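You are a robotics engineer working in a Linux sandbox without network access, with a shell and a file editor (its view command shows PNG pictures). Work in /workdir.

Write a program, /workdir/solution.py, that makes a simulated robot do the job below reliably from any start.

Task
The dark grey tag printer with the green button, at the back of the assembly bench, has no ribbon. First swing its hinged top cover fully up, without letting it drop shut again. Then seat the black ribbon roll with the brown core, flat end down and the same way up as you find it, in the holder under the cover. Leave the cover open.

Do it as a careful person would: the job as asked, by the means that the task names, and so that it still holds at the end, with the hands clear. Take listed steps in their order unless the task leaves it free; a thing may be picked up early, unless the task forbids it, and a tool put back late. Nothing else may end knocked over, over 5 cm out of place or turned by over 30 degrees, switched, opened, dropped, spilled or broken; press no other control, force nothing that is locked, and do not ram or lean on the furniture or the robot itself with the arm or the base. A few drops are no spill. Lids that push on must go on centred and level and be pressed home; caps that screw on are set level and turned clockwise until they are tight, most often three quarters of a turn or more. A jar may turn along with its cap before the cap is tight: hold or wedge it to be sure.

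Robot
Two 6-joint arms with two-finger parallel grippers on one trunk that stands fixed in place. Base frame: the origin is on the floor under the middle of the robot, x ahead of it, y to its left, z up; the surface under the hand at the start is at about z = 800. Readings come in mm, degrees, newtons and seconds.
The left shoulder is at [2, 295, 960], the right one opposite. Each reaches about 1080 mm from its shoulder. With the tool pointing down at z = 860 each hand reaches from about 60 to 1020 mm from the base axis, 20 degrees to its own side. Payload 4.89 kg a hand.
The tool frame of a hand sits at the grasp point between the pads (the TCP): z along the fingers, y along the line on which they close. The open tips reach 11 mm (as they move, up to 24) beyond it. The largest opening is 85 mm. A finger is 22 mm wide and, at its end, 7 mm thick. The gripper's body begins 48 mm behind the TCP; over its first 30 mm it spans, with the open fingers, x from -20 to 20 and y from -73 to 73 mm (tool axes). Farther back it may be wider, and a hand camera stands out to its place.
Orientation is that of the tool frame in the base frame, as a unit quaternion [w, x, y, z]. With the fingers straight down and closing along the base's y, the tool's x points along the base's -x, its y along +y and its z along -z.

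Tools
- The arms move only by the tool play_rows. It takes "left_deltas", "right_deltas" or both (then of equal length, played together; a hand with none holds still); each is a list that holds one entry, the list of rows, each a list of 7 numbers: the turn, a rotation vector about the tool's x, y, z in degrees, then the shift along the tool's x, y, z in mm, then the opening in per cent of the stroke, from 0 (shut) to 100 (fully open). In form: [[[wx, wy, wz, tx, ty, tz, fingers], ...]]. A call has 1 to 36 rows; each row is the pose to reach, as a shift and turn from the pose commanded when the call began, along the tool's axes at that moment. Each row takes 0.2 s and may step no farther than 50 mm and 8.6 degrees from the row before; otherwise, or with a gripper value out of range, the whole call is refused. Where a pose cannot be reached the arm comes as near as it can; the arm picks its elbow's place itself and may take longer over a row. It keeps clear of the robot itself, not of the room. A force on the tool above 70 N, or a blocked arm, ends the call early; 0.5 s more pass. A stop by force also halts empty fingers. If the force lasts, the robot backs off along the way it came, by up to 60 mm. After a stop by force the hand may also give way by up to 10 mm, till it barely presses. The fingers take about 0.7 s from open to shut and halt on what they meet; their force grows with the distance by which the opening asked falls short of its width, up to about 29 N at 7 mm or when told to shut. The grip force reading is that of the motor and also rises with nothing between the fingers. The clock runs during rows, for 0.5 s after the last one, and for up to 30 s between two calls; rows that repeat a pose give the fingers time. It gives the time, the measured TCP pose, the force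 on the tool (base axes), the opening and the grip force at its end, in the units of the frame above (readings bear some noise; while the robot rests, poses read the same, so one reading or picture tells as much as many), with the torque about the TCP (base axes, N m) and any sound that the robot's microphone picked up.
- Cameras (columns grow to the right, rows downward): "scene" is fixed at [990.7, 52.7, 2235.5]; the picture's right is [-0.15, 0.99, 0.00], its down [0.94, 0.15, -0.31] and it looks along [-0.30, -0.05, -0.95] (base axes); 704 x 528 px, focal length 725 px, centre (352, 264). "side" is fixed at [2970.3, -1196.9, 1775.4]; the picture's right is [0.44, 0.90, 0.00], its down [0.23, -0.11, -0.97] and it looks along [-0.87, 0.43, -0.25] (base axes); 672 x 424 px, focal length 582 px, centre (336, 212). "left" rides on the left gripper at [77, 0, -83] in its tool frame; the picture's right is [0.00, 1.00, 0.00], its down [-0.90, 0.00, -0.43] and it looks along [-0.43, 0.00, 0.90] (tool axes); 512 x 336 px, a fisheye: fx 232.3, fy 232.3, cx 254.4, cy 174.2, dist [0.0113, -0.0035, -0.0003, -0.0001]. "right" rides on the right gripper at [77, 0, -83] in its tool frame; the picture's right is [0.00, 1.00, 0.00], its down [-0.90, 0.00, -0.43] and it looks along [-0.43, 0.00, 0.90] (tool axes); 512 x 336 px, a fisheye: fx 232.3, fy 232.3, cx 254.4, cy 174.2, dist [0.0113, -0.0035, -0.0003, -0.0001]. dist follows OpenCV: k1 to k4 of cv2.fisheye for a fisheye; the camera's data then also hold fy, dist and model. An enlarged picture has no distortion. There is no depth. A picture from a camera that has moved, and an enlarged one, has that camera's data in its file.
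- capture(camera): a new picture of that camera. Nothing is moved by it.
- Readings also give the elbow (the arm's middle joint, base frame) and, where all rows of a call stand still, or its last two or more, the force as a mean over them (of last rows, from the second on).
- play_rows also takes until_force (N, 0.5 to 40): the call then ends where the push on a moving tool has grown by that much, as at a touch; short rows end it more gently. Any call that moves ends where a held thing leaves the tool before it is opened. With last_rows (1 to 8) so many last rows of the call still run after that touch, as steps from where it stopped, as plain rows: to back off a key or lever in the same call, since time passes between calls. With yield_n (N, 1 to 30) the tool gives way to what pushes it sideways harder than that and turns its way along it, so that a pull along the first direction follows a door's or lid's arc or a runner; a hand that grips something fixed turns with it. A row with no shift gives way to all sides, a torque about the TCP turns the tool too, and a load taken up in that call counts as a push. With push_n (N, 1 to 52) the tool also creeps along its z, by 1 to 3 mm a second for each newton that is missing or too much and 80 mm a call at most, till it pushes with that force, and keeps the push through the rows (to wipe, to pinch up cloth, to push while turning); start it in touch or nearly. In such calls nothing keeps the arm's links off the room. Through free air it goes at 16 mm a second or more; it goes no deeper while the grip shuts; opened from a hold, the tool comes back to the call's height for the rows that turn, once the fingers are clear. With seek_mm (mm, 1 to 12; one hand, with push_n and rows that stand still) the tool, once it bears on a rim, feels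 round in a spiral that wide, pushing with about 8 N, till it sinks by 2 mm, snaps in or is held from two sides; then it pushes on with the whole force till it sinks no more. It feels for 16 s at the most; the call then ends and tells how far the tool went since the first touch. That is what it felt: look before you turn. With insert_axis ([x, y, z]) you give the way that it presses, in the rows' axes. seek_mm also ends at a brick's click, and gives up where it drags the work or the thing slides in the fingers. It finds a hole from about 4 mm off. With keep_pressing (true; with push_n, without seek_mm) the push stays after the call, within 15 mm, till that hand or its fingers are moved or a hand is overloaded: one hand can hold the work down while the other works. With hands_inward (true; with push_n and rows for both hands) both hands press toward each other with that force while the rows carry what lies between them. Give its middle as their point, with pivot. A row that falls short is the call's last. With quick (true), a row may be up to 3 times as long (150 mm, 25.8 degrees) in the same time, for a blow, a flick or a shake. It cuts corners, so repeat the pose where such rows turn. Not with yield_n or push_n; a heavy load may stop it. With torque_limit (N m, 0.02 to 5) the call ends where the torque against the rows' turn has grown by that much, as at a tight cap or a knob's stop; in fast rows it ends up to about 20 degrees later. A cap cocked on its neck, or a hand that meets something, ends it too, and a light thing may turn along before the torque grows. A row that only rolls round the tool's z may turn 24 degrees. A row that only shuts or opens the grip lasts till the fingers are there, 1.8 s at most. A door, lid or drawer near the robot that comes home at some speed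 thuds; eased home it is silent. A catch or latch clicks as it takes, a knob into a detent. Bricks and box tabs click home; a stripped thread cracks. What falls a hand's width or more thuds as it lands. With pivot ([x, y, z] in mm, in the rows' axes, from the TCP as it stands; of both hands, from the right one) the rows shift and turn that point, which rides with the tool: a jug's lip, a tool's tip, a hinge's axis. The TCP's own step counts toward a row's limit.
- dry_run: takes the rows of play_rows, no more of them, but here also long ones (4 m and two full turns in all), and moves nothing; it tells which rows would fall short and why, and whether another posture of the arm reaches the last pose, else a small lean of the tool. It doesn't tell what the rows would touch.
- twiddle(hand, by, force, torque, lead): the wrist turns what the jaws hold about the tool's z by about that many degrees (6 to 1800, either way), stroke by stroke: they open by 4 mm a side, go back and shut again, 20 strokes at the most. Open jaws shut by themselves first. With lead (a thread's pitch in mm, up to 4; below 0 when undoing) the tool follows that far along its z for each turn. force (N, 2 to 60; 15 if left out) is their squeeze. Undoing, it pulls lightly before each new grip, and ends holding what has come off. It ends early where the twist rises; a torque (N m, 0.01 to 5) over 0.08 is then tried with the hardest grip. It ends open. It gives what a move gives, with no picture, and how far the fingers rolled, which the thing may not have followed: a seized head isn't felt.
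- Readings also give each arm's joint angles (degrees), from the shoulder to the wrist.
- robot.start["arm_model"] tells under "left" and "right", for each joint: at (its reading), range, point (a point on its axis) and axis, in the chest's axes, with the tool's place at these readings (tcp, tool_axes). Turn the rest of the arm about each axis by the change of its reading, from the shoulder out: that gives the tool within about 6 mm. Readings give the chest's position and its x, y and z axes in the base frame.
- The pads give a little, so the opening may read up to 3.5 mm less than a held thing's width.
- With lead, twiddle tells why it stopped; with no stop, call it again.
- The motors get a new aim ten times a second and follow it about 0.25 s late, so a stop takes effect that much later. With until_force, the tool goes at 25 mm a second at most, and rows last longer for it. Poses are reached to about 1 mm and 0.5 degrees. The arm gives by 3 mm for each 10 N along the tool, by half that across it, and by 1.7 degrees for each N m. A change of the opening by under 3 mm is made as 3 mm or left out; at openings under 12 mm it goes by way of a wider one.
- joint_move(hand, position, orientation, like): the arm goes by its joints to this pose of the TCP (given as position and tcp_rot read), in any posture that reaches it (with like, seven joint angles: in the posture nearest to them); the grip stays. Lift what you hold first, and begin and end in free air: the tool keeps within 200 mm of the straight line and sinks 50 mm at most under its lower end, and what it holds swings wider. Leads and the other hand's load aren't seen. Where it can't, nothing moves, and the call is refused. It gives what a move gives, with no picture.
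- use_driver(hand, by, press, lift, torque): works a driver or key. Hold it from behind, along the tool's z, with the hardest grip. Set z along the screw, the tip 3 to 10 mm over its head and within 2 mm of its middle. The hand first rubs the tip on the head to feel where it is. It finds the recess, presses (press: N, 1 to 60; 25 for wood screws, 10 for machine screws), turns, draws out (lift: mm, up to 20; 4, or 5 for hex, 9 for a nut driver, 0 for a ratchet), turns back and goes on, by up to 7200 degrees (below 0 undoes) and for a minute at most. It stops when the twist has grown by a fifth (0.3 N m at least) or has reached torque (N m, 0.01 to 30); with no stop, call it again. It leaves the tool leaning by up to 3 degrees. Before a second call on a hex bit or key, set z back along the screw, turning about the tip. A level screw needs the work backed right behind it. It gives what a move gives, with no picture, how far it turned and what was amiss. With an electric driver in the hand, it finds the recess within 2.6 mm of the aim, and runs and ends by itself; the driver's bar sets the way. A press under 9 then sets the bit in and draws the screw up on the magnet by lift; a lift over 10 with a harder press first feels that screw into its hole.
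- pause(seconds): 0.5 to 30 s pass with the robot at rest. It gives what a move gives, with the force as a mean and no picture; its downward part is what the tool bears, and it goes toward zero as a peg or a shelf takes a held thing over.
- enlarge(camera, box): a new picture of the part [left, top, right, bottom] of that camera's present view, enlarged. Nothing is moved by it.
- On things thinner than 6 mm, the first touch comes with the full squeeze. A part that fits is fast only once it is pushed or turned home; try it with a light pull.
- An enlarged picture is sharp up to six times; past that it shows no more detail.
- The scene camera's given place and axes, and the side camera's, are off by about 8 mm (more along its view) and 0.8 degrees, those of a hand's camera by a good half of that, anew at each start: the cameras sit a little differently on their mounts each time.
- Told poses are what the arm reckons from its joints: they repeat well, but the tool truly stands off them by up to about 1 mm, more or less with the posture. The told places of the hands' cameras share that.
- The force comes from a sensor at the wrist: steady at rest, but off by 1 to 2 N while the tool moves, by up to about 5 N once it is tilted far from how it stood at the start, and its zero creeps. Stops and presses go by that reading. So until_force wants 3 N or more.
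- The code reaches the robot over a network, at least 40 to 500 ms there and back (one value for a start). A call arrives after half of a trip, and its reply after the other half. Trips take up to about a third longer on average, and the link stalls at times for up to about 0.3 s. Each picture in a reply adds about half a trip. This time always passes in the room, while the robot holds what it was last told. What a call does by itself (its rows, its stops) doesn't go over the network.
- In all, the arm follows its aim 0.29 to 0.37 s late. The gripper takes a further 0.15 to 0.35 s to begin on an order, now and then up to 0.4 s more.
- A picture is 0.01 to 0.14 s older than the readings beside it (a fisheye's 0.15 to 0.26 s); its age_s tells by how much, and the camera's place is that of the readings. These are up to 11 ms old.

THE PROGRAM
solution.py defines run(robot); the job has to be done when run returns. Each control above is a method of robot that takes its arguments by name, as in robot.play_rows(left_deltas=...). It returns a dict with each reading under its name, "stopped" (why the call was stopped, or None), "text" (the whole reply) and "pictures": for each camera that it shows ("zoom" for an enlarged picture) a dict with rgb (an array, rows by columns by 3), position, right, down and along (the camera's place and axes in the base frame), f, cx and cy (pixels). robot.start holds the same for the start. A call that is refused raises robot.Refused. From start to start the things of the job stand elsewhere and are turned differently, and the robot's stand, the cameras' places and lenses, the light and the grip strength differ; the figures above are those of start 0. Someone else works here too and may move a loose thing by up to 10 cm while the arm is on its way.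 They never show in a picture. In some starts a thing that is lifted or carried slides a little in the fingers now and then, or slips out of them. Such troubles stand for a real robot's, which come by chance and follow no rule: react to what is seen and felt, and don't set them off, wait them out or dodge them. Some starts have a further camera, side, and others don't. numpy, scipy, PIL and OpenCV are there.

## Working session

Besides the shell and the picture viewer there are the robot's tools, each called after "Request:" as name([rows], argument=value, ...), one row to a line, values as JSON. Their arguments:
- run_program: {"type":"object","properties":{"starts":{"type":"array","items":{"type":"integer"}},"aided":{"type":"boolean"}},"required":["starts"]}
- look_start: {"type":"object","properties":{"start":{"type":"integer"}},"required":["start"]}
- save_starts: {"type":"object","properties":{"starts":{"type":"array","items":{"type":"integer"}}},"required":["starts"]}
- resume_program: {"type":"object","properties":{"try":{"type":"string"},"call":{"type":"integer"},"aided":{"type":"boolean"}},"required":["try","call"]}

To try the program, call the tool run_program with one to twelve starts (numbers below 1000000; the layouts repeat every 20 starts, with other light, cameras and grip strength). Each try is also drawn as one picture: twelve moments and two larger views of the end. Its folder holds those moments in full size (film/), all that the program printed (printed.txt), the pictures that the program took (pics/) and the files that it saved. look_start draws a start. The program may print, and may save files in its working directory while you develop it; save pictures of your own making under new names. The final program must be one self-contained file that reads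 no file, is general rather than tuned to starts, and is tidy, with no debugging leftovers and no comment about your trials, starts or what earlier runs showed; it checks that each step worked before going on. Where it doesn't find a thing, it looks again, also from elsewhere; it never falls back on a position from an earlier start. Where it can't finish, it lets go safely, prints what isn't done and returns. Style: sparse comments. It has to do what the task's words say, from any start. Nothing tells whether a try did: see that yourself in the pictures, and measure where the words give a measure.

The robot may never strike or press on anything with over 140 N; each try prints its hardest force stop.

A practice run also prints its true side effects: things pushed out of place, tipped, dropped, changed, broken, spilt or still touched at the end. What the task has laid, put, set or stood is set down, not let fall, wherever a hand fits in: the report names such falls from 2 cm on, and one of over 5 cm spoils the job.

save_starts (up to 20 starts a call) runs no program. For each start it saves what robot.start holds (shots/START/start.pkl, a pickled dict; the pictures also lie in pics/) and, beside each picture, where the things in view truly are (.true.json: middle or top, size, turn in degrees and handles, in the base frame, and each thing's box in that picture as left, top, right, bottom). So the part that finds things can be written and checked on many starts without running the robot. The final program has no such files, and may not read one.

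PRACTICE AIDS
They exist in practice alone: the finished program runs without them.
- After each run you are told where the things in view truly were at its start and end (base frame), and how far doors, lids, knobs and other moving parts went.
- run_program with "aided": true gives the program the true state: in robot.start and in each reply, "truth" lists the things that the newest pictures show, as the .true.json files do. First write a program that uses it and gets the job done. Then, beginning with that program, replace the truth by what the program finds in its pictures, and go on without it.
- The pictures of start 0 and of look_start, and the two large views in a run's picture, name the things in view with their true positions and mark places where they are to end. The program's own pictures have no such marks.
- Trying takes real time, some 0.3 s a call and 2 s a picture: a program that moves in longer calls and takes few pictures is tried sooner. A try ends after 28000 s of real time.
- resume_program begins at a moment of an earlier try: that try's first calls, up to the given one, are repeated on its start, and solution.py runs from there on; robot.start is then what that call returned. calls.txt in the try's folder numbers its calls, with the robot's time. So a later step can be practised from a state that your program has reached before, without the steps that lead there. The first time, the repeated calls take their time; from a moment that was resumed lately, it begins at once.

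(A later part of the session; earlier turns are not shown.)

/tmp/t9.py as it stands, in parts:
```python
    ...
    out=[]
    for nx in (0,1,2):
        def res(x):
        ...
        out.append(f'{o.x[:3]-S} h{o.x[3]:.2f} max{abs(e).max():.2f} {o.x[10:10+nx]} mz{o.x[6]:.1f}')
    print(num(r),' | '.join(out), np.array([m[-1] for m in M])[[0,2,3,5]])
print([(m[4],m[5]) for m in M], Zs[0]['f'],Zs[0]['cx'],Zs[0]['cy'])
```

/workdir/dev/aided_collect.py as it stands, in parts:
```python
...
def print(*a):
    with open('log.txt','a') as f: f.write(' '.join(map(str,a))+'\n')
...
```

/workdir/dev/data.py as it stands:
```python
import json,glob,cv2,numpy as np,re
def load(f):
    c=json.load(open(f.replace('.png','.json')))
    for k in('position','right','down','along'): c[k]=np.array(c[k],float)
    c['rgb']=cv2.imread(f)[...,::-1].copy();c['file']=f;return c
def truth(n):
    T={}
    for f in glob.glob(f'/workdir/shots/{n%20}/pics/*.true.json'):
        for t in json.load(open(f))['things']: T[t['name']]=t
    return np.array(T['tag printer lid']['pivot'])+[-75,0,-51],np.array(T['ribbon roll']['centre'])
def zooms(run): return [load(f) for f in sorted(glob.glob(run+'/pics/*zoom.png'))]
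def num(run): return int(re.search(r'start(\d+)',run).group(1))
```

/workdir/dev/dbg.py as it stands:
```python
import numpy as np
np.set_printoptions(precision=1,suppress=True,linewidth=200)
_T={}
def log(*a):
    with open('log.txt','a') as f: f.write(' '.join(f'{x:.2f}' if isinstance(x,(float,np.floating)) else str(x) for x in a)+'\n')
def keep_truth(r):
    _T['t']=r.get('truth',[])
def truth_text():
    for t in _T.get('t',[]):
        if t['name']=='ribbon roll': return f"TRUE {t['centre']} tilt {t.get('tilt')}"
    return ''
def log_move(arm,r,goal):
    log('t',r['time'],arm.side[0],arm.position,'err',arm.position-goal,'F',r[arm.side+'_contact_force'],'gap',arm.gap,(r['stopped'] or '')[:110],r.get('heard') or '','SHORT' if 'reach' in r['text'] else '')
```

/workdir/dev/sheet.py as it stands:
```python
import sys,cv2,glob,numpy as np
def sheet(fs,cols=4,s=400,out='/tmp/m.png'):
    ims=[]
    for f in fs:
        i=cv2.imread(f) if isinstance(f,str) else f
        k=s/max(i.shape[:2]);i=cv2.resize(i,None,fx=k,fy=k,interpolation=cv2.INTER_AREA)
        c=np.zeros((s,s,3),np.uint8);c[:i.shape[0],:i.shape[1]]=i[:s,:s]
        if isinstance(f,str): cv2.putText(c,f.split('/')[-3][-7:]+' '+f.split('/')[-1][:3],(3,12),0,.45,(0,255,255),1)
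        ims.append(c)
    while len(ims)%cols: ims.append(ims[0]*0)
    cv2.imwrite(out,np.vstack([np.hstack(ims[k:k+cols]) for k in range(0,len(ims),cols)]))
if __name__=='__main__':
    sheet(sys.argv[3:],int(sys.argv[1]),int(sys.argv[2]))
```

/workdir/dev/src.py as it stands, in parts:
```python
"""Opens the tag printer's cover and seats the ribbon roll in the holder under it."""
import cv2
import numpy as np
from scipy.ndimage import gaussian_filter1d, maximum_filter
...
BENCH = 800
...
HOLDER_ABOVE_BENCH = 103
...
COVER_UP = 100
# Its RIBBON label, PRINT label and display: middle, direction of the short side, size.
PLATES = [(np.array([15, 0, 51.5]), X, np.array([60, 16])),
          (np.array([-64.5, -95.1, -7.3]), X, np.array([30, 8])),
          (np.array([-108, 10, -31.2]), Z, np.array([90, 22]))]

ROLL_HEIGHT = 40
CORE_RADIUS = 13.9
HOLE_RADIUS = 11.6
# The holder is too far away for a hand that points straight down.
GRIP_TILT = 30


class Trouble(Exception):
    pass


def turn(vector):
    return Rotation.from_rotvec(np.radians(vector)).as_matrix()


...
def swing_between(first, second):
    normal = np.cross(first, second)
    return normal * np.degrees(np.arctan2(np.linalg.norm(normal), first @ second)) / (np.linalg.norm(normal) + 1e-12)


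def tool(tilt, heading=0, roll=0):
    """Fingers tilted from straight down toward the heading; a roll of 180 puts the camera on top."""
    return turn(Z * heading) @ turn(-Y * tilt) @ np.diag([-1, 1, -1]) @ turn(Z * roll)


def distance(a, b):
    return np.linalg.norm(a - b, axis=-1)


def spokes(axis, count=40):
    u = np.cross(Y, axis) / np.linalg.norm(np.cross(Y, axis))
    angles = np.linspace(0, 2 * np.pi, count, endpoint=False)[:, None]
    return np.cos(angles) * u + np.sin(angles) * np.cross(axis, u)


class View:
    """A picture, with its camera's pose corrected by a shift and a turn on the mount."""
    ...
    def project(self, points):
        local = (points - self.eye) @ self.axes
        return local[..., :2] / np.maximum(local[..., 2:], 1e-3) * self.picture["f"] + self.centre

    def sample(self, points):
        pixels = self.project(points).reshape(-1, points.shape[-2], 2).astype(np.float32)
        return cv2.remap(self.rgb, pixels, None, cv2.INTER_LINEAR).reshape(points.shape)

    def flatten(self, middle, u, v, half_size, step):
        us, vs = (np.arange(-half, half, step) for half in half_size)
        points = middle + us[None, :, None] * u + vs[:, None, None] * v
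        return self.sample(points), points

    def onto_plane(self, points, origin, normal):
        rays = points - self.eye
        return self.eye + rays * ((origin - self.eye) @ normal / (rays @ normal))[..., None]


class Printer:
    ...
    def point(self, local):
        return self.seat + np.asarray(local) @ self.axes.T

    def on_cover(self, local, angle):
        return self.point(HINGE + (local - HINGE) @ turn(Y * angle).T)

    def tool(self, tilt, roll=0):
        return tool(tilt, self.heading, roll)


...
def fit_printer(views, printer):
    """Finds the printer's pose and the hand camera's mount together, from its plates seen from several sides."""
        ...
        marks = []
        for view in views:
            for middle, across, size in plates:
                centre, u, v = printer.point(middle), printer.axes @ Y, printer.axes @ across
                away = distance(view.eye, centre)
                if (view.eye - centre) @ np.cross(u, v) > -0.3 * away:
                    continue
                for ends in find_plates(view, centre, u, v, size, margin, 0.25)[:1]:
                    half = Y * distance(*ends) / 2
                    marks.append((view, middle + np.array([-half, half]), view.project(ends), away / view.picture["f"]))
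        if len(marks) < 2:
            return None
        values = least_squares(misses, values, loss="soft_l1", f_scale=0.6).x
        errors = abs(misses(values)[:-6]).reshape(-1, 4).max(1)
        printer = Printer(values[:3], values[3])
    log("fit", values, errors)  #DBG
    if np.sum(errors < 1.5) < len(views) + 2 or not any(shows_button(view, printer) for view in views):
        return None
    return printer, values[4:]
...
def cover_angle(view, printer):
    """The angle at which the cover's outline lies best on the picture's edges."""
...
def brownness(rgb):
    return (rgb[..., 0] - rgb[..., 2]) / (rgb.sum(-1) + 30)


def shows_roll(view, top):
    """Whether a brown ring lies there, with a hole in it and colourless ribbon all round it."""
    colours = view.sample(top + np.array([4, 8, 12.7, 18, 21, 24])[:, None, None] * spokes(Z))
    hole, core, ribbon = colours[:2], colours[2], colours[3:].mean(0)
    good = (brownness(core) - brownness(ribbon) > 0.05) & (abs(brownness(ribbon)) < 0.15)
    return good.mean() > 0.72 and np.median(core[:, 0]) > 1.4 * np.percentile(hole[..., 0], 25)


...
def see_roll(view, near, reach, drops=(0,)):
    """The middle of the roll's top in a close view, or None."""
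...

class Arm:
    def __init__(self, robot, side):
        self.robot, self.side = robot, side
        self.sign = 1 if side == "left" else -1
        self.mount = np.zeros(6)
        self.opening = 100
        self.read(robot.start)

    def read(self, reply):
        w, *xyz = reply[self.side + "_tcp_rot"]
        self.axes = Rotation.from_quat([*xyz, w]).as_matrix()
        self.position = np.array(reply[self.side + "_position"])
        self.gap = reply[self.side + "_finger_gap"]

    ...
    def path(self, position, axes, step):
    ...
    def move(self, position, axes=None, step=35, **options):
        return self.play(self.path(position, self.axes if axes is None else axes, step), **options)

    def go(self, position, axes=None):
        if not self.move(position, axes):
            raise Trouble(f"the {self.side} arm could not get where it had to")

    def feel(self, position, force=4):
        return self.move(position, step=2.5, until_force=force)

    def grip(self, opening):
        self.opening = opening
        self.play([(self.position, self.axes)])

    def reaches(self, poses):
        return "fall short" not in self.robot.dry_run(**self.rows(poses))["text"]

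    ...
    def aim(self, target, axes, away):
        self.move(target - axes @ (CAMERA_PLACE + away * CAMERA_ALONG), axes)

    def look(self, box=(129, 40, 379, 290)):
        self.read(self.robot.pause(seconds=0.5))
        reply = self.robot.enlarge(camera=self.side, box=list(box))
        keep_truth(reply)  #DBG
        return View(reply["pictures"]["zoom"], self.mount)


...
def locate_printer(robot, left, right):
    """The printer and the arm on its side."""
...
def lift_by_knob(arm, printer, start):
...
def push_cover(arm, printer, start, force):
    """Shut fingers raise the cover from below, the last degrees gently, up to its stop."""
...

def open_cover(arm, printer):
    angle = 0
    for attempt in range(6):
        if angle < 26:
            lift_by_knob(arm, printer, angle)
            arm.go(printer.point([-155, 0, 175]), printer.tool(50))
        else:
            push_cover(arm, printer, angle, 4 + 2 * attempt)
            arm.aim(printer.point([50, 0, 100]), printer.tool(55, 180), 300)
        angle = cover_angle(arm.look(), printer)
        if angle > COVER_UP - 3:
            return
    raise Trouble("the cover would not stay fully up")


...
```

```bash
cd /workdir; for r in runs/009_* runs/010_*; do echo ${r:9} $(grep -B3 '^foot' $r/log.txt | grep -v '^t \|^foot' | cut -c5-) '|' $(grep '^roll' $r/log.txt | tail -1 | cut -c5-); done; python3 dev/sheet.py 6 300 $(for n in 107 109 106; do ls runs/010_start$n/pics/*zoom.png | tail -6; done)
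```

```text
start0 [895.6 23. 961.5] TRUE [896.0, 23.0, 940.0] tilt 1 -0.50 0.86 | [896.5 22.3 946.4] TRUE [896.0, 23.0, 923.0] tilt 0
start21 [894.2 -24.3 959.4] TRUE [893.0, -26.0, 940.0] tilt 1 0.00 0.87 | [894.3 -23.9 943.6] TRUE [894.0, -25.0, 923.0] tilt 0
start32 [894.3 -25.9 959.8] TRUE [895.0, -25.0, 940.0] tilt 2 0.00 0.86 | [895.9 -25.9 943.6] TRUE [896.0, -25.0, 923.0] tilt 0
start102 [895.1 76.4 959.5] TRUE [894.0, 76.0, 940.0] tilt 1 0.00 0.90 | [895.1 76.9 942.9] TRUE [895.0, 76.0, 923.0] tilt 0
start103 [895.2 24.4 962.1] TRUE [896.0, 24.0, 940.0] tilt 0 -1.00 0.83 | [894.1 23.7 946.6] TRUE [895.0, 24.0, 923.0] tilt 0
start104 [895.3 25.4 960.9] TRUE [895.0, 26.0, 940.0] tilt 1 0.00 0.86 | [894.5 25.6 944.5] TRUE [894.0, 26.0, 923.0] tilt 0
start105 [945. 25.8 960.7] TRUE [946.0, 25.0, 940.0] tilt 1 0.00 0.85 | [946. 25.9 944.6] TRUE [946.0, 25.0, 923.0] tilt 0
start106 [845.2 -26.5 959.8] TRUE [845.0, -24.0, 939.0] tilt 2 0.50 0.87 | [844.5 -26.9 946.4] TRUE [844.0, -24.0, 923.0] tilt 0
start107 [845.1 -25.2 961.1] TRUE [846.0, -27.0, 940.0] tilt 0 0.00 0.88 | [846.5 -25.3 945.4] TRUE [847.0, -26.0, 923.0] tilt 0
start108 [945.3 25.2 961.7] TRUE [945.0, 25.0, 940.0] tilt 1 0.00 0.85 | [945.9 23.9 945.6] TRUE [945.0, 24.0, 923.0] tilt 0
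start109 [844.5 23.9 961.9] TRUE [848.0, 25.0, 939.0] tilt 1 0.00 0.89 | [845.7 23.9 946.9] TRUE [847.0, 25.0, 923.0] tilt 0
start110 [895.2 25.3 962. ] TRUE [896.0, 25.0, 940.0] tilt 0 0.50 0.90 | [895.4 25.1 945.9] TRUE [896.0, 25.0, 923.0] tilt 0
start111 [944.8 25.6 960.4] TRUE [945.0, 25.0, 941.0] tilt 1 0.50 0.90 | [944.1 26.2 944.4] TRUE [945.0, 25.0, 923.0] tilt 0
start113 [894.4 24.6 960.1] TRUE [894.0, 25.0, 939.0] tilt 1 0.50 0.90 | [893.7 25. 945. ] TRUE [894.0, 26.0, 923.0] tilt 0
start114 [895. 25.7 959.9] TRUE [896.0, 25.0, 940.0] tilt 1 0.00 0.90 | [895.1 24.5 944. ] TRUE [895.0, 24.0, 923.0] tilt 0
```

View /tmp/m.png

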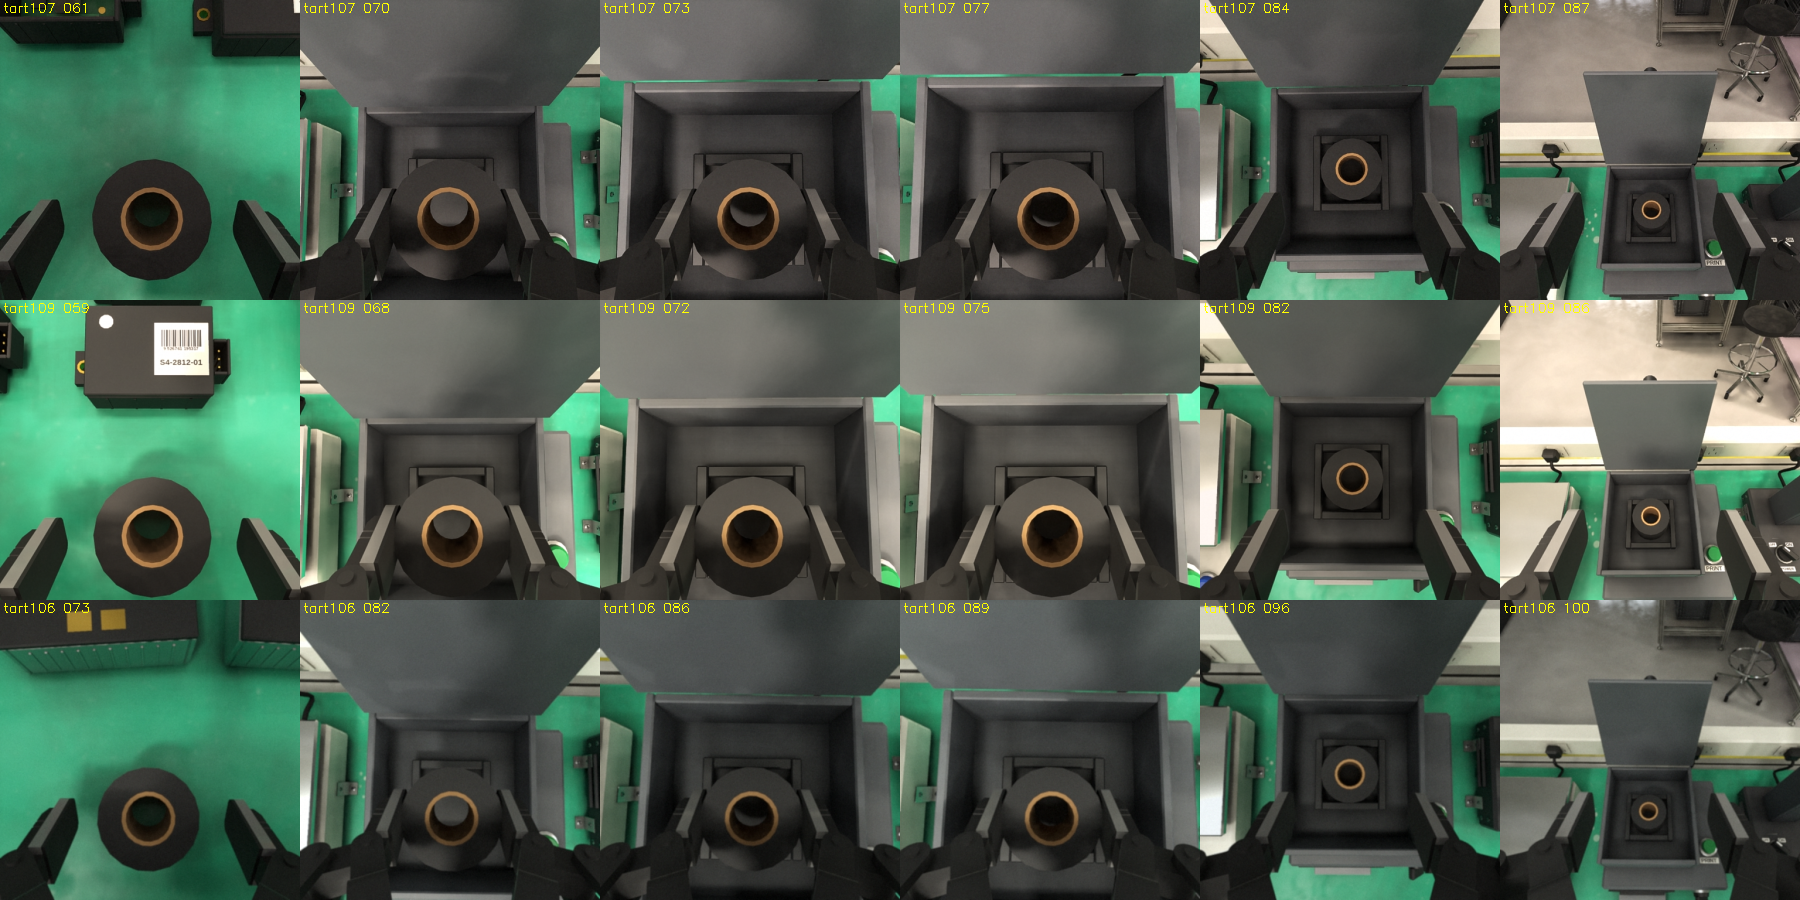

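```bash
cd /workdir/dev; cat >> /tmp/t9.py <<'E'
E
python3 - <<'E'
s=open('/tmp/t9.py').read()
s=s.replace("for nx in (0,1,2):","for nx in (0,):").replace("print(num(r),' | '","print(num(r),o.x[4:10],(e.reshape(-1,2,2).mean(1).round(1).tolist()));0 and print(num(r),' | '")
open('/tmp/t9b.py','w').write(s)
E
python3 /tmp/t9b.py; python3 sheet.py 4 450 $(for n in 109 106; do ls ../runs/010_start$n/pics/*zoom.png | head -4; done)
```

```text
0 [ 6.72 -0.09  0.75  0.35  0.11  0.23] [[0.0, -0.0], [-0.1, -0.0], [0.1, 0.0], [0.1, 0.1], [-0.1, -0.1], [-0.0, 0.0], [-0.0, -0.0], [0.0, 0.0], [-0.0, -0.0]]
21 [-2.38 -0.51 -7.12  0.07  0.35 -0.16] [[0.0, 0.1], [0.0, -0.0], [0.1, 0.0], [-0.1, 0.1], [0.0, -0.1], [-0.2, -0.1], [-0.0, 0.1], [-0.0, 0.1], [0.0, -0.1]]
32 [ 1.44 -1.94 -3.2   0.02 -0.15 -0.15] [[-0.2, 0.1], [-0.1, -0.0], [0.0, -0.0], [-0.1, -0.0], [0.0, -0.1], [0.0, -0.0], [0.1, -0.1], [0.1, 0.1], [-0.0, -0.0]]
102 [ 2.52  1.03 -6.65 -0.09 -0.08 -0.16] [[0.1, 0.0], [0.0, 0.0], [-0.1, 0.1], [-0.1, -0.0], [-0.0, -0.0], [-0.2, 0.0], [0.1, 0.0], [0.1, -0.1], [0.1, -0.1]]
103 [-4.82  5.74  0.65  0.35 -0.04 -0.4 ] [[0.1, -0.1], [-0.0, -0.1], [0.0, 0.1], [0.0, 0.1], [-0.1, 0.1], [0.1, 0.1], [-0.0, 0.1], [-0.1, -0.0], [-0.1, -0.3]]
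104 [ 5.27  1.8   0.16 -0.87  0.04  0.15] [[-0.0, 0.0], [-0.1, -0.1], [-0.0, 0.0], [0.0, -0.1], [0.2, 0.1], [0.0, -0.1], [0.0, -0.1], [0.0, 0.1], [-0.2, 0.1]]
105 [ 5.08 -0.26  5.53 -0.03 -0.36  0.05] [[-0.0, -0.2], [-0.2, 0.0], [-0.2, 0.2], [-0.0, -0.2], [-0.0, 0.1], [0.2, -0.0], [0.1, 0.0], [0.1, 0.0], [0.0, 0.1]]
106 [ 0.03  0.91 -7.31 -0.11 -0.1  -0.38] [[-0.1, 0.1], [0.0, -0.0], [-0.1, 0.0], [-0.2, -0.0], [-0.0, -0.0], [0.0, 0.1], [0.0, -0.0], [0.1, -0.1], [0.2, -0.1]]
107 [ 1.28  4.66  9.47  0.06 -0.22  0.23] [[-0.1, -0.3], [-0.1, 0.0], [-0.2, 0.2], [-0.1, -0.2], [0.0, 0.1], [0.2, 0.1], [-0.0, -0.1], [0.1, -0.0], [0.0, 0.0]]
108 [-1.37  1.42  1.49 -0.35 -0.48  0.04] [[-0.1, -0.1], [-0.1, -0.0], [-0.1, 0.1], [0.0, -0.0], [0.1, 0.0], [0.1, -0.1], [0.1, -0.0], [0.0, 0.1], [-0.1, 0.1]]
109 [-0.71 -3.09  9.24  0.13 -0.21 -0.27] [[0.1, -0.1], [-0.2, 0.0], [-0.4, 0.2], [0.0, -0.3], [-0.2, 0.2], [0.3, 0.1], [0.1, 0.0], [0.2, -0.1], [0.1, 0.0]]
110 [ 0.19 -0.43  1.17 -0.06 -0.06 -0.36] [[0.1, -0.1], [-0.0, -0.1], [-0.0, 0.1], [0.1, 0.0], [0.0, 0.1], [0.1, 0.0], [0.0, 0.0], [-0.0, 0.0], [-0.2, -0.1]]
111 [ 0.4  -1.7  -4.98 -0.65 -0.25 -0.25] [[0.1, -0.1], [-0.0, -0.0], [0.0, 0.1], [-0.0, -0.1], [0.0, 0.1], [-0.0, 0.0], [-0.1, -0.1], [-0.1, 0.1], [0.1, -0.0]]
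113 [ 4.95 -3.42  2.58  0.18  0.18  0.18] [[0.0, -0.0], [-0.0, -0.2], [0.1, 0.1], [0.0, 0.1], [0.1, -0.1], [-0.1, -0.1], [0.0, 0.0], [0.0, 0.1], [-0.2, 0.1]]
114 [-2.54 -4.19  0.02 -0.25  0.21 -0.15] [[0.1, -0.0], [0.0, -0.0], [-0.0, 0.0], [0.0, -0.1], [0.0, 0.1], [0.0, 0.0], [-0.1, -0.0], [-0.1, 0.0], [0.0, 0.0]]
[(0, 0), (0, 1), (0, 2), (1, 0), (1, 1), (2, 1), (2, 2), (3, 0), (3, 1)] 376.0 256.9 279.0
```

View /tmp/m.png

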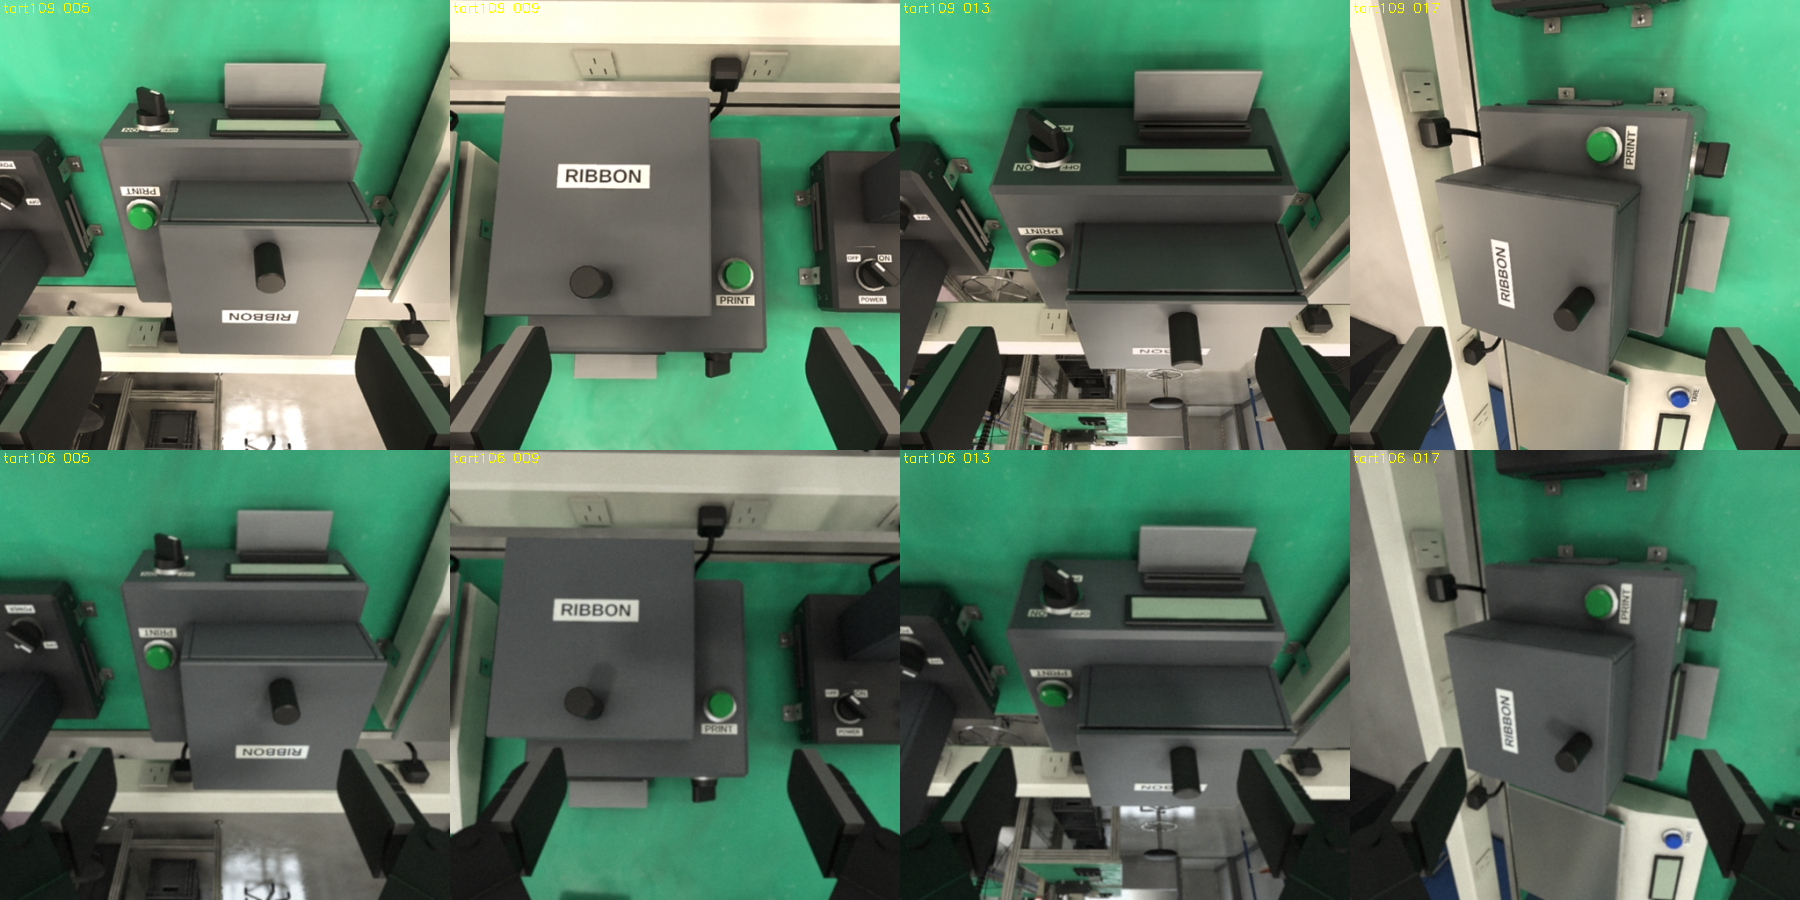

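```bash
cd /workdir/dev; cat > /tmp/t10.py <<'E'
import sys;sys.path.insert(0,'/workdir/dev')
from data import *
import src
from src import *
np.set_printoptions(precision=1,suppress=True,linewidth=200)
L=[]
src.log=lambda *a:L.append(a)
E=[]
for r in sorted(glob.glob('/workdir/runs/009*')+glob.glob('/workdir/runs/010*')):
    S,c=truth(num(r));Zs=zooms(r)
    if num(r)==108: Zs=Zs[4:]
    p,m=fit_printer([View(z) for z in Zs[:4]],Printer(S+[3,3,0],0));err=L[-1][2].max()
    lines=[l for l in open(r+'/log.txt') if l.startswith('roll')][-4:]
    es=[]
    for l,z in zip(lines,Zs[-5:-1]):
        t=np.array(eval(re.search(r'TRUE (\[.*?\])',l).group(1)))+20*Z
        top=see_roll(View(z,m),t,15)
        es.append((top-p.seat)-(t-S))
    E.append(np.r_[np.mean(es[:3],0),es[3]])
    print(num(r),p.seat-S,round(p.heading,1),m,round(err,1),E[-1])
print(np.mean(E,0),np.std(E,0))
E
python3 /tmp/t10.py | tail -1; python3 - <<'E'
s=open('src.py').read()
s=s.replace('''                    half = Y * distance(*ends) / 2
                    marks.append((view, middle + np.array([-half, half]), view.project(ends), away / view.picture["f"]))
''','''                    local = middle + np.outer([-0.5, 0.5], Y * size[0])
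                    marks.append((view, local, view.project(ends), away / view.picture["f"]))
''')
s=s.replace("np.array([60, 16])","np.array([60.1, 16])").replace("np.array([30, 8])","np.array([30.2, 8])").replace("np.array([90, 22])","np.array([90.4, 22])")
open('src.py','w').write(s)
E
python3 /tmp/t10.py
```

```text
[-0.1  0.1  0.1 -0.  -0.   1.2] [0.9 0.7 0.3 0.5 0.5 0.7]
0 [ 0.7 -1.6  2.2] -0.1 [ 7.1 -0.3  0.8  0.3  0.   0.3] 0.2 [-0.5  1.1 -0.1 -0.1  0.8  1.1]
21 [-0.7  1.  -0.1] 0.3 [-2.6  0.4 -7.8  0.2  0.4  0.1] 0.3 [0.5 1.1 0.4 0.3 0.2 1.8]
32 [ 0.2 -1.  -0. ] -0.2 [ 1.7 -2.  -3.2  0.  -0.2 -0.1] 0.3 [-0.2 -0.   0.1 -0.3  0.1  0.7]
102 [-0.2  1.2  0.4] 0.1 [ 2.4  1.4 -7.  -0.  -0.1 -0. ] 0.2 [ 0.2 -0.5  0.1 -0.3 -0.2  0.4]
103 [-0.4 -0.6  2.1] 0.2 [-5.1  5.4  0.8  0.3  0.  -0.5] 0.4 [-0.2  1.2 -0.1 -0.2  0.3  1.3]
104 [ 0.1 -0.1  0.9] -0.0 [ 4.8  1.9  0.1 -0.9  0.2  0.2] 0.2 [ 0.2 -0.2  0.   0.4 -0.2  0.6]
105 [0.2 0.6 1.2] -0.0 [ 5.2 -0.2  5.5 -0.  -0.4  0.1] 0.4 [-0.3 -0.6 -0.5  0.1  0.1  0.2]
106 [-0.  -2.3  0.3] -0.2 [-0.6  1.2 -7.6 -0.1  0.  -0.3] 0.4 [ 0.1  0.3  0.7  0.1 -0.3  3.6]
107 [0.5 0.4 0.6] -0.1 [ 1.6  3.8  9.8 -0.1 -0.3 -0. ] 0.2 [ 0.   0.2 -0.1 -0.   0.   0.7]
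108 [ 0.3 -0.2  1.7] 0.2 [-1.5  1.6  1.4 -0.3 -0.5  0.1] 0.3 [-0.   0.2 -0.2  0.6  0.1  0.9]
109 [-0.8 -0.5  1.9] 0.2 [-0.6 -3.7  9.5  0.  -0.2 -0.5] 0.2 [-0.6 -1.   0.1  0.3 -0.9  0.9]
110 [-0.2  0.3  1.5] 0.2 [ 0.5 -0.8  1.3 -0.1 -0.1 -0.4] 0.2 [ 0.3 -0.1 -0.1 -0.1 -0.3  0.9]
111 [-0.7  0.9  0.1] 0.1 [ 0.1 -1.9 -4.9 -0.7 -0.2 -0.2] 0.2 [ 0.1  0.1  0.1 -0.5  0.5  1.7]
113 [-0.4 -0.3 -0. ] 0.2 [ 4.7 -3.2  2.6  0.2  0.2  0.1] 0.3 [ 0.9 -0.2  0.6  0.2 -0.7  1.8]
114 [-0.2  0.1  0.2] -0.1 [-2.1 -4.2  0.  -0.2  0.1 -0.1] 0.2 [-0.6  0.3  0.1  0.2  0.3  1. ]
[-0.   0.1  0.1  0.  -0.   1.2] [0.4 0.6 0.3 0.3 0.4 0.8]
```

```bash
cd /workdir/dev; python3 - <<'E'
s=open('src.py').read()
s=s.replace('import cv2\n','from collections import namedtuple\n\nimport cv2\n',1)
s=s.replace('''class Trouble(Exception):''','''Roll = namedtuple("Roll", "top axis")


class Trouble(Exception):''').replace('GRIP_TILT = 30\n\n\nRoll','GRIP_TILT = 30\n\nRoll')
s=s.replace('''    def on_cover(self''','''    def local(self, point):
        return (point - self.seat) @ self.axes

    def on_cover(self''')
a=s.index('def shows_roll');b=s.index('class Arm:')
s=s[:a]+'''def shows_roll(view, top, axis):
    """Whether a brown ring lies there, with a hole in it and colourless ribbon all round it."""
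    colours = view.sample(top + np.array([4, 8, 12.7, 18, 21, 24])[:, None, None] * spokes(axis))
    hole, core, ribbon = colours[:2], colours[2], colours[3:].mean(0)
    good = (brownness(core) - brownness(ribbon) > 0.05) & (abs(brownness(ribbon)) < 0.15)
    return good.mean() > 0.72 and np.median(core[:, 0]) > 1.4 * np.percentile(hole[..., 0], 25)


def spot_rolls(view, middle, reach, axis=Z):
    """Places on the plane through the given point that look like the roll's top, the best first."""
    image, points = view.flatten(middle, *spokes(axis, 4)[:2], (reach + 27, reach + 27), 1)
    radius = np.hypot(*np.mgrid[-25:26, -25:26])
    core, ribbon = abs(radius - 12.7) < 1.5, abs(radius - 21) < 4
    brown = brownness(image)
    score = (cv2.filter2D(np.clip(brown, -0.1, 0.25), -1, core / core.sum())
             - cv2.filter2D(np.maximum(brown, -brown / 2), -1, ribbon / ribbon.sum()))
    peaks = (score == maximum_filter(score, 15)) & (score > 0.02)
    return [top for top in points[peaks][np.argsort(-score[peaks])][:60] if shows_roll(view, top, axis)]


def fit_top(view, top, axis):
    """Refines the middle of the roll's top, its distance too, from the outer edge of the core."""
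    for slack in (4, 2.5, 1.5):
        radii = CORE_RADIUS + np.arange(-slack, slack, 0.05)
        points = top + radii[None, :, None] * spokes(axis)[:, None]
        slope = gaussian_filter1d(view.sample(points)[..., 0], 6, axis=1, order=1, mode="nearest")
        edge = points[np.arange(len(points)), slope.argmin(1)]
        top = least_squares(lambda at: distance(view.onto_plane(edge, at, axis), at) - CORE_RADIUS,
                            top, loss="soft_l1", f_scale=0.2).x
    return top


def fit_axis(view, top, first_guess):
    """The roll's axis, from the part of its hole that can be seen through."""
    axis = first_guess
    for span in (24, 5, 2):
        points = top + np.sqrt(np.linspace(0.02, 0.8, 16))[:, None, None] * HOLE_RADIUS * spokes(axis, 50)
        brown = brownness(view.sample(points)).ravel()
        brown -= brown.mean()
        foot = top - ROLL_HEIGHT * axis
        feet = foot + span / 10 * np.mgrid[-10:11, -10:11].reshape(2, -1).T @ spokes(axis, 4)[:2]
        wall = distance(view.onto_plane(points, foot, axis).reshape(-1, 3), feet[:, None]) > HOLE_RADIUS
        match = wall @ brown / (np.linalg.norm(brown) * (wall.std(1) + 0.03) * np.sqrt(len(brown)) + 1e-6)
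        axis = (top - feet[match.argmax()]) / distance(top, feet[match.argmax()])
    log("axis", swing_between(Z, axis), match.max())  #DBG
    return axis if match.max() > 0.7 else first_guess


def see_roll(view, near, reach, axis=Z):
    """The roll in a close view, also where it is nearer or farther than thought, or None."""
    for scale in (1, 1.12, 0.89, 0.79, 0.7, 0.62):
        for spot in spot_rolls(view, view.eye + scale * (near - view.eye), scale * reach, axis):
            top = fit_top(view, spot, axis)
            if top[2] > BENCH + 25 and shows_roll(view, top, axis):
                axis = fit_axis(view, top, axis)
                log("roll", fit_top(view, top, axis), scale, truth_text())  #DBG
                return Roll(fit_top(view, top, axis), axis)
    log("no roll near", near, truth_text())  #DBG
    return None


def lean(roll):
    return np.linalg.norm(swing_between(Z, roll.axis))


'''+s[b:]
s=s.replace('''    def reaches(self''','''    def holds_roll(self):
        return self.opening == 0 and 45 < self.gap < 60

    def reaches(self''')
s=s.replace('''    def feel(self''','''    def rise(self, level):
        return self.move(np.r_[self.position[:2], max(self.position[2], level)], step=25)

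    def feel(self''')
a=s.index('def open_cover')
s=s[:a]+'''def angle_from_above(arm, printer):
    arm.aim(printer.point([50, 0, 100]), printer.tool(55, 180), 300)
    return cover_angle(arm.look(), printer)


def open_cover(arm, printer, angle):
    for attempt in range(6):
        if angle < 26:
            lift_by_knob(arm, printer, angle)
            arm.go(printer.point([-155, 0, 175]), printer.tool(50))
            angle = cover_angle(arm.look(), printer)
        elif angle < COVER_UP - 4:
            push_cover(arm, printer, angle, 3 + 2 * attempt)
            angle = angle_from_above(arm, printer)
    if angle < COVER_UP - 4:
        raise Trouble("the cover would not go fully up")


def grip_pose(roll, heading, height):
    axis = roll.axis if lean(roll) > 6 else Z
    axes = turn(swing_between(Z, axis)) @ tool(GRIP_TILT, heading, 180)
    return roll.top - axes @ [4, 0, 1] + height * axis, axes


def headings_for(arm, printer, point):
    if printer.local(point)[0] > -130:
        return [printer.heading + arm.sign * heading for heading in (0, 20, -15)]
    return [arm.sign * heading for heading in (0, 20, 40, -20, 60, 80, -40, 100)]


def clutter(view, roll, heading):
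    """How much of the ground under the open fingers is not bare green bench, from 0 to 5."""
    ground = [(x, side * y, -ROLL_HEIGHT / 2) for x in range(-10, 21, 5) for y in range(38, 55, 4) for side in (-1, 1)]
    red, green, _ = view.sample(roll.top + np.array(ground) @ turn(Z * heading).T).T
    return round(5 * np.mean(green < 1.1 * red))


def roll_guesses(robot, level, last):
    if last is not None:
        yield np.r_[last[:2], level]
    for picture in (robot.capture(camera="scene")["pictures"]["scene"], robot.start["pictures"]["scene"]):
        yield from spot_rolls(View(picture), np.array([520, 0, level]), 450)[:2]
    for x, y in ((400, 0), (400, -220), (400, 220), (640, 220), (640, 0), (640, -220)):
        yield np.array([x, y, level])


def find_roll(arm, printer, last):
    arm.opening = 100
    for guess in roll_guesses(arm.robot, printer.seat[2] - HOLDER_ABOVE_BENCH + ROLL_HEIGHT, last):
        above = np.array([np.clip(guess[0], 330, printer.seat[0] - 80), guess[1], guess[2] + 210])
        if above[0] > printer.seat[0] - 150 and abs(above[1] - printer.seat[1]) > 80:
            above[0] = printer.seat[0] - 150
        postures = (tool(GRIP_TILT, heading, 180) for heading in headings_for(arm, printer, above))
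        arm.move(above, next((axes for axes in postures if arm.reaches([(above, axes)])), None))
        view = arm.look()
        roll = see_roll(view, guess, 220)
        if roll:
            return roll, view
    raise Trouble("no upright roll was found")


def pick_roll(arm, printer, roll, view):
    """Comes down in stages and shuts the fingers only round a roll that is still where it was seen."""
    stages, failed = (110, 28, 0), []
    for _ in range(6):
        headings = sorted(headings_for(arm, printer, roll.top),
                          key=lambda heading: (failed.count(heading), clutter(view, roll, heading)))
        heading = next((heading for heading in headings
                        if arm.reaches([grip_pose(roll, heading, height) for height in stages])), None)
        if heading is None:
            raise Trouble("the roll is out of reach")
        for height in stages:
            position, axes = grip_pose(roll, heading, height)
            arrived = arm.move(position, axes) if height else arm.feel(position)
            view = arm.look()
            before, roll = roll, see_roll(view, roll.top, 130, roll.axis)
            moved = roll is None or distance(roll.top[:2], before.top[:2]) > 4
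            if moved or not arrived:
                break
        else:
            arm.grip(0)
            if arm.holds_roll():
                return True
            arm.grip(100)
        failed = [] if moved else failed + [heading]
        arm.rise(before.top[2] + stages[0])
        view = arm.look()
        roll = see_roll(view, before.top, 150)
        if roll is None:
            break
    return False


def carry_roll(arm, printer):
    """Low over the bench, then up in front of the printer."""
    stops = [printer.point(stop) for stop in ([-200, 0, 7], [-140, 0, 105], [-4, 0, 105])]
    if printer.local(arm.position)[0] > -200:
        stops = stops[-1:]
    return (arm.rise(max(stops[0][2], arm.position[2] + 30))
            and all(arm.holds_roll() and arm.move(stop, printer.tool(GRIP_TILT, 180), step=25) for stop in stops))


def seat_roll(arm, printer):
    """Stands the held roll on the holder's floor and lets go; where it meets the rim, it tries a little aside."""
    for x, y in ((0, 0), (0, 0), (3, 0), (-3, 0), (0, 3), (0, -3)):
        for height in (24, 18, -5):
            roll = see_roll(arm.look(), arm.position, 20)
            if roll is None or not arm.holds_roll():
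                return
            upright = turn(swing_between(roll.axis, Z) * (height > 0 and lean(roll) > 2))
            to_foot = upright @ (roll.top - ROLL_HEIGHT * roll.axis - arm.position)
            target = printer.point([x, y, height]) - to_foot
            arrived = arm.move(target, upright @ arm.axes, step=15) if height > 0 else arm.feel(target)
        log("foot", printer.local(arm.position + to_foot), arrived)  #DBG
        if printer.local(arm.position + to_foot)[2] < 4:
            arm.grip(80)
            return
        arm.rise(arm.position[2] + 12)


def is_seated(roll, printer):
    offset = printer.local(roll.top) - ROLL_HEIGHT * Z
    return np.all(abs(offset) < [5, 5, 7]) and lean(roll) < 6


def put_back(arm, printer, position, axes):
    arm.rise(printer.seat[2] + 120)
    arm.move(np.r_[position[:2], arm.position[2]], axes, step=25)
    arm.move(position + 35 * Z, axes, step=25)
    arm.feel(position - 10 * Z)
    arm.grip(100)


def load_roll(arm, printer):
    arm.go(printer.point([-170, 0, 170]), printer.tool(GRIP_TILT, 180))
    roll, view = find_roll(arm, printer, None)
    for _ in range(5):
        if pick_roll(arm, printer, roll, view):
            found_at = arm.position, arm.axes
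            try:
                if carry_roll(arm, printer):
                    seat_roll(arm, printer)
            finally:
                if arm.holds_roll():
                    put_back(arm, printer, *found_at)
        arm.rise(printer.seat[2] + 120)
        roll, view = find_roll(arm, printer, arm.position)
        if is_seated(roll, printer):
            return
    raise Trouble("the roll would not go into the holder")


def let_go(arm):
    """Backs a hand that is still down at the work out along its fingers, then up."""
    if arm.position[2] < BENCH + 300:
        if arm.gap > 5:
            arm.grip(max(arm.opening, 60))
        arm.move(arm.position - 60 * arm.axes[:, 2])
        arm.rise(BENCH + 300)


def run(robot):
    left, right = Arm(robot, "left"), Arm(robot, "right")
    undone = "opening the cover and seating the roll"
    try:
        arm, printer = locate_printer(robot, left, right)
        open_cover(arm, printer, 0)
        undone = "seating the roll"
        load_roll(arm, printer)
        undone = "leaving the cover open"
        open_cover(arm, printer, angle_from_above(arm, printer))
        arm.move(np.array([450, 300 * arm.sign, 1250]), tool(75, 0, 180))
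        print("Done: the cover is open and the roll is seated.")
    except (Trouble, robot.Refused) as trouble:
        let_go(left)
        let_go(right)
        print(f"Not done: {undone} ({trouble}).")
'''
open('src.py','w').write(s)
E
cat > /tmp/t11.py <<'E'
import sys;sys.path.insert(0,'/workdir/dev')
from data import *
import src,time
from src import *
np.set_printoptions(precision=1,suppress=True,linewidth=250)
L=[]
src.log=lambda *a:L.append(a)
for r in sorted(glob.glob('/workdir/runs/009*')+glob.glob('/workdir/runs/010*')):
    S,c=truth(num(r));Zs=zooms(r)
    if num(r)==108: Zs=Zs[4:]
    p,m=fit_printer([View(z) for z in Zs[:4]],Printer(S+[3,3,0],0))
    lines=[l for l in open(r+'/log.txt') if l.startswith('roll') or l.startswith('no roll')]
    out=[];t0=time.time()
    for l,z in zip(lines,Zs[6:-1]):
        t=np.array(eval(re.search(r'TRUE (\[.*?\])',l).group(1)))+20*Z
        v=View(z,m);ro=see_roll(v,t,130)
        out.append('None' if ro is None else f'{distance(v.eye,t):.0f}:{L[-2][1][0]:.0f},{L[-2][1][1]:.0f}({L[-2][2]:.2f}){"!" if distance(ro.top,t)>6 else ""}')
    cs=[]
    for k in (0,2,4,5,-1):
        a=cover_angle(View(Zs[k],m),p);cs.append(f'{L[-1][1]}({L[-1][2]:.2f})')
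    print(num(r),' '.join(out),'|',*cs)
E
python3 /tmp/t11.py
```

```text
0 315:-0,1(0.81) 223:-0,1(0.86) None 259:0,0(0.89) 223:0,1(0.86) 143:0,0(0.90) 115:0,1(0.92) 115:0,1(0.91) 115:1,0(0.89) 114:1,0(0.87) 203:-0,-0(0.82) | 54(0.07) 57(0.06) 40(0.37) 99(0.52) 99(0.47)
21 319:0,0(0.64) 228:-0,1(0.78) None None 335:-1,1(0.75) 227:-1,1(0.75) 147:0,1(0.85) 118:0,1(0.87) 119:-1,1(0.90) 119:-0,0(0.88) 119:0,-0(0.87) 208:-0,-1(0.73) | 48(0.05) 103(0.06) 41(0.27) 101(0.37) 101(0.34)
32 318:-0,1(0.81) 225:0,1(0.83) 144:0,1(0.87) 116:0,1(0.88) 115:0,1(0.90) 116:0,1(0.87) 116:1,-0(0.87) 204:0,-1(0.72) | 82(0.08) 33(0.12) 40(0.46) 99(0.53) 100(0.55)
102 320:-1,1(0.54) 228:-0,1(0.78) 147:0,1(0.84) 117:0,1(0.86) 118:-0,1(0.92) 118:0,-0(0.90) 118:0,-1(0.89) 207:1,-1(0.75) | 68(0.05) 51(0.06) 40(0.49) 101(0.43) 99(0.44)
103 None 323:-1,1(0.78) 222:0,0(0.70) 157:-2,-1(0.76) 253:-1,0(0.85) 224:-0,1(0.70) 141:-1,1(0.85) 113:-0,1(0.88) 112:-1,1(0.90) 113:-0,-0(0.89) 112:-1,2(0.85) 202:0,-1(0.76) | 55(0.04) 34(0.04) 41(0.36) 100(0.40) 101(0.34)
104 315:1,1(0.56) 221:0,1(0.74) 141:0,1(0.85) 113:0,1(0.87) 112:0,1(0.90) 113:0,-1(0.88) 112:0,0(0.86) 201:-1,0(0.73) | 52(0.08) 105(0.09) 40(0.34) 100(0.55) 100(0.55)
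105 310:-0,1(0.72) 217:0,1(0.73) 137:0,1(0.85) 109:0,1(0.87) 108:1,0(0.92) 109:1,0(0.90) 108:1,0(0.86) 196:0,-1(0.74) | 95(0.05) 104(0.05) 40(0.44) 100(0.57) 100(0.59)
106 320:1,1(0.58)! 228:-0,1(0.69) 170:-2,0(0.63) 265:-3,-2(0.72) 231:0,1(0.68) 150:0,1(0.86) 119:0,1(0.89) 119:0,1(0.90) 119:1,-0(0.88) 119:0,-1(0.87) 208:-0,-1(0.76) | 85(0.08) 84(0.08) 39(0.32) 101(0.50) 100(0.50)
107 304:0,0(0.69) 211:-0,0(0.76) 130:-0,1(0.80) 102:0,1(0.83) 103:0,1(0.91) 103:1,0(0.89) 103:0,0(0.87) 192:-0,-1(0.74) | 59(0.08) 25(0.06) 40(0.37) 99(0.42) 99(0.47)
108 316:-1,1(0.67) 221:-1,1(0.72) 140:-0,1(0.84) 112:0,1(0.85) 113:-0,1(0.90) 112:0,0(0.86) 113:0,1(0.85) 201:-0,-1(0.73) | 59(0.04) 91(0.08) 40(0.41) 100(0.55) 100(0.54)
109 307:-0,1(0.62) 216:-0,0(0.75) 135:0,0(0.87) 107:0,0(0.89) 107:0,1(0.92) 107:0,0(0.89) 107:0,0(0.88) 194:0,-1(0.77) | 61(0.06) 29(0.08) 39(0.51) 100(0.59) 100(0.56)
110 None None None 328:0,1(0.81) 222:0,1(0.79) 142:0,1(0.89) 113:-0,0(0.90) 113:-0,1(0.92) 113:0,-0(0.90) 114:-0,-0(0.89) 202:-0,-1(0.77) | 43(0.04) 49(0.08) 40(0.37) 101(0.42) 100(0.62)
111 322:-0,0(0.65) 227:0,0(0.73) 149:-0,0(0.88) 251:0,-0(0.85) 230:0,1(0.72) 148:0,1(0.88) 118:0,1(0.90) 118:0,1(0.91) 118:0,0(0.89) 118:0,0(0.89) 206:-0,-1(0.79) | 56(0.06) 55(0.07) 41(0.32) 100(0.57) 100(0.53)
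113 312:-0,1(0.68) 220:-0,1(0.79) 141:0,1(0.88) 112:0,1(0.90) 112:0,1(0.92) 112:0,-0(0.91) 113:0,-0(0.90) 199:1,-0(0.75) | 64(0.09) 31(0.10) 41(0.39) 100(0.46) 100(0.47)
114 314:0,4(0.56) 222:1,1(0.75) 142:0,1(0.87) 114:0,1(0.89) 114:0,1(0.92) 114:0,-0(0.90) 114:0,0(0.89) 202:-0,-1(0.75) | 61(0.06) 80(0.05) 40(0.43) 100(0.56) 99(0.55)
```

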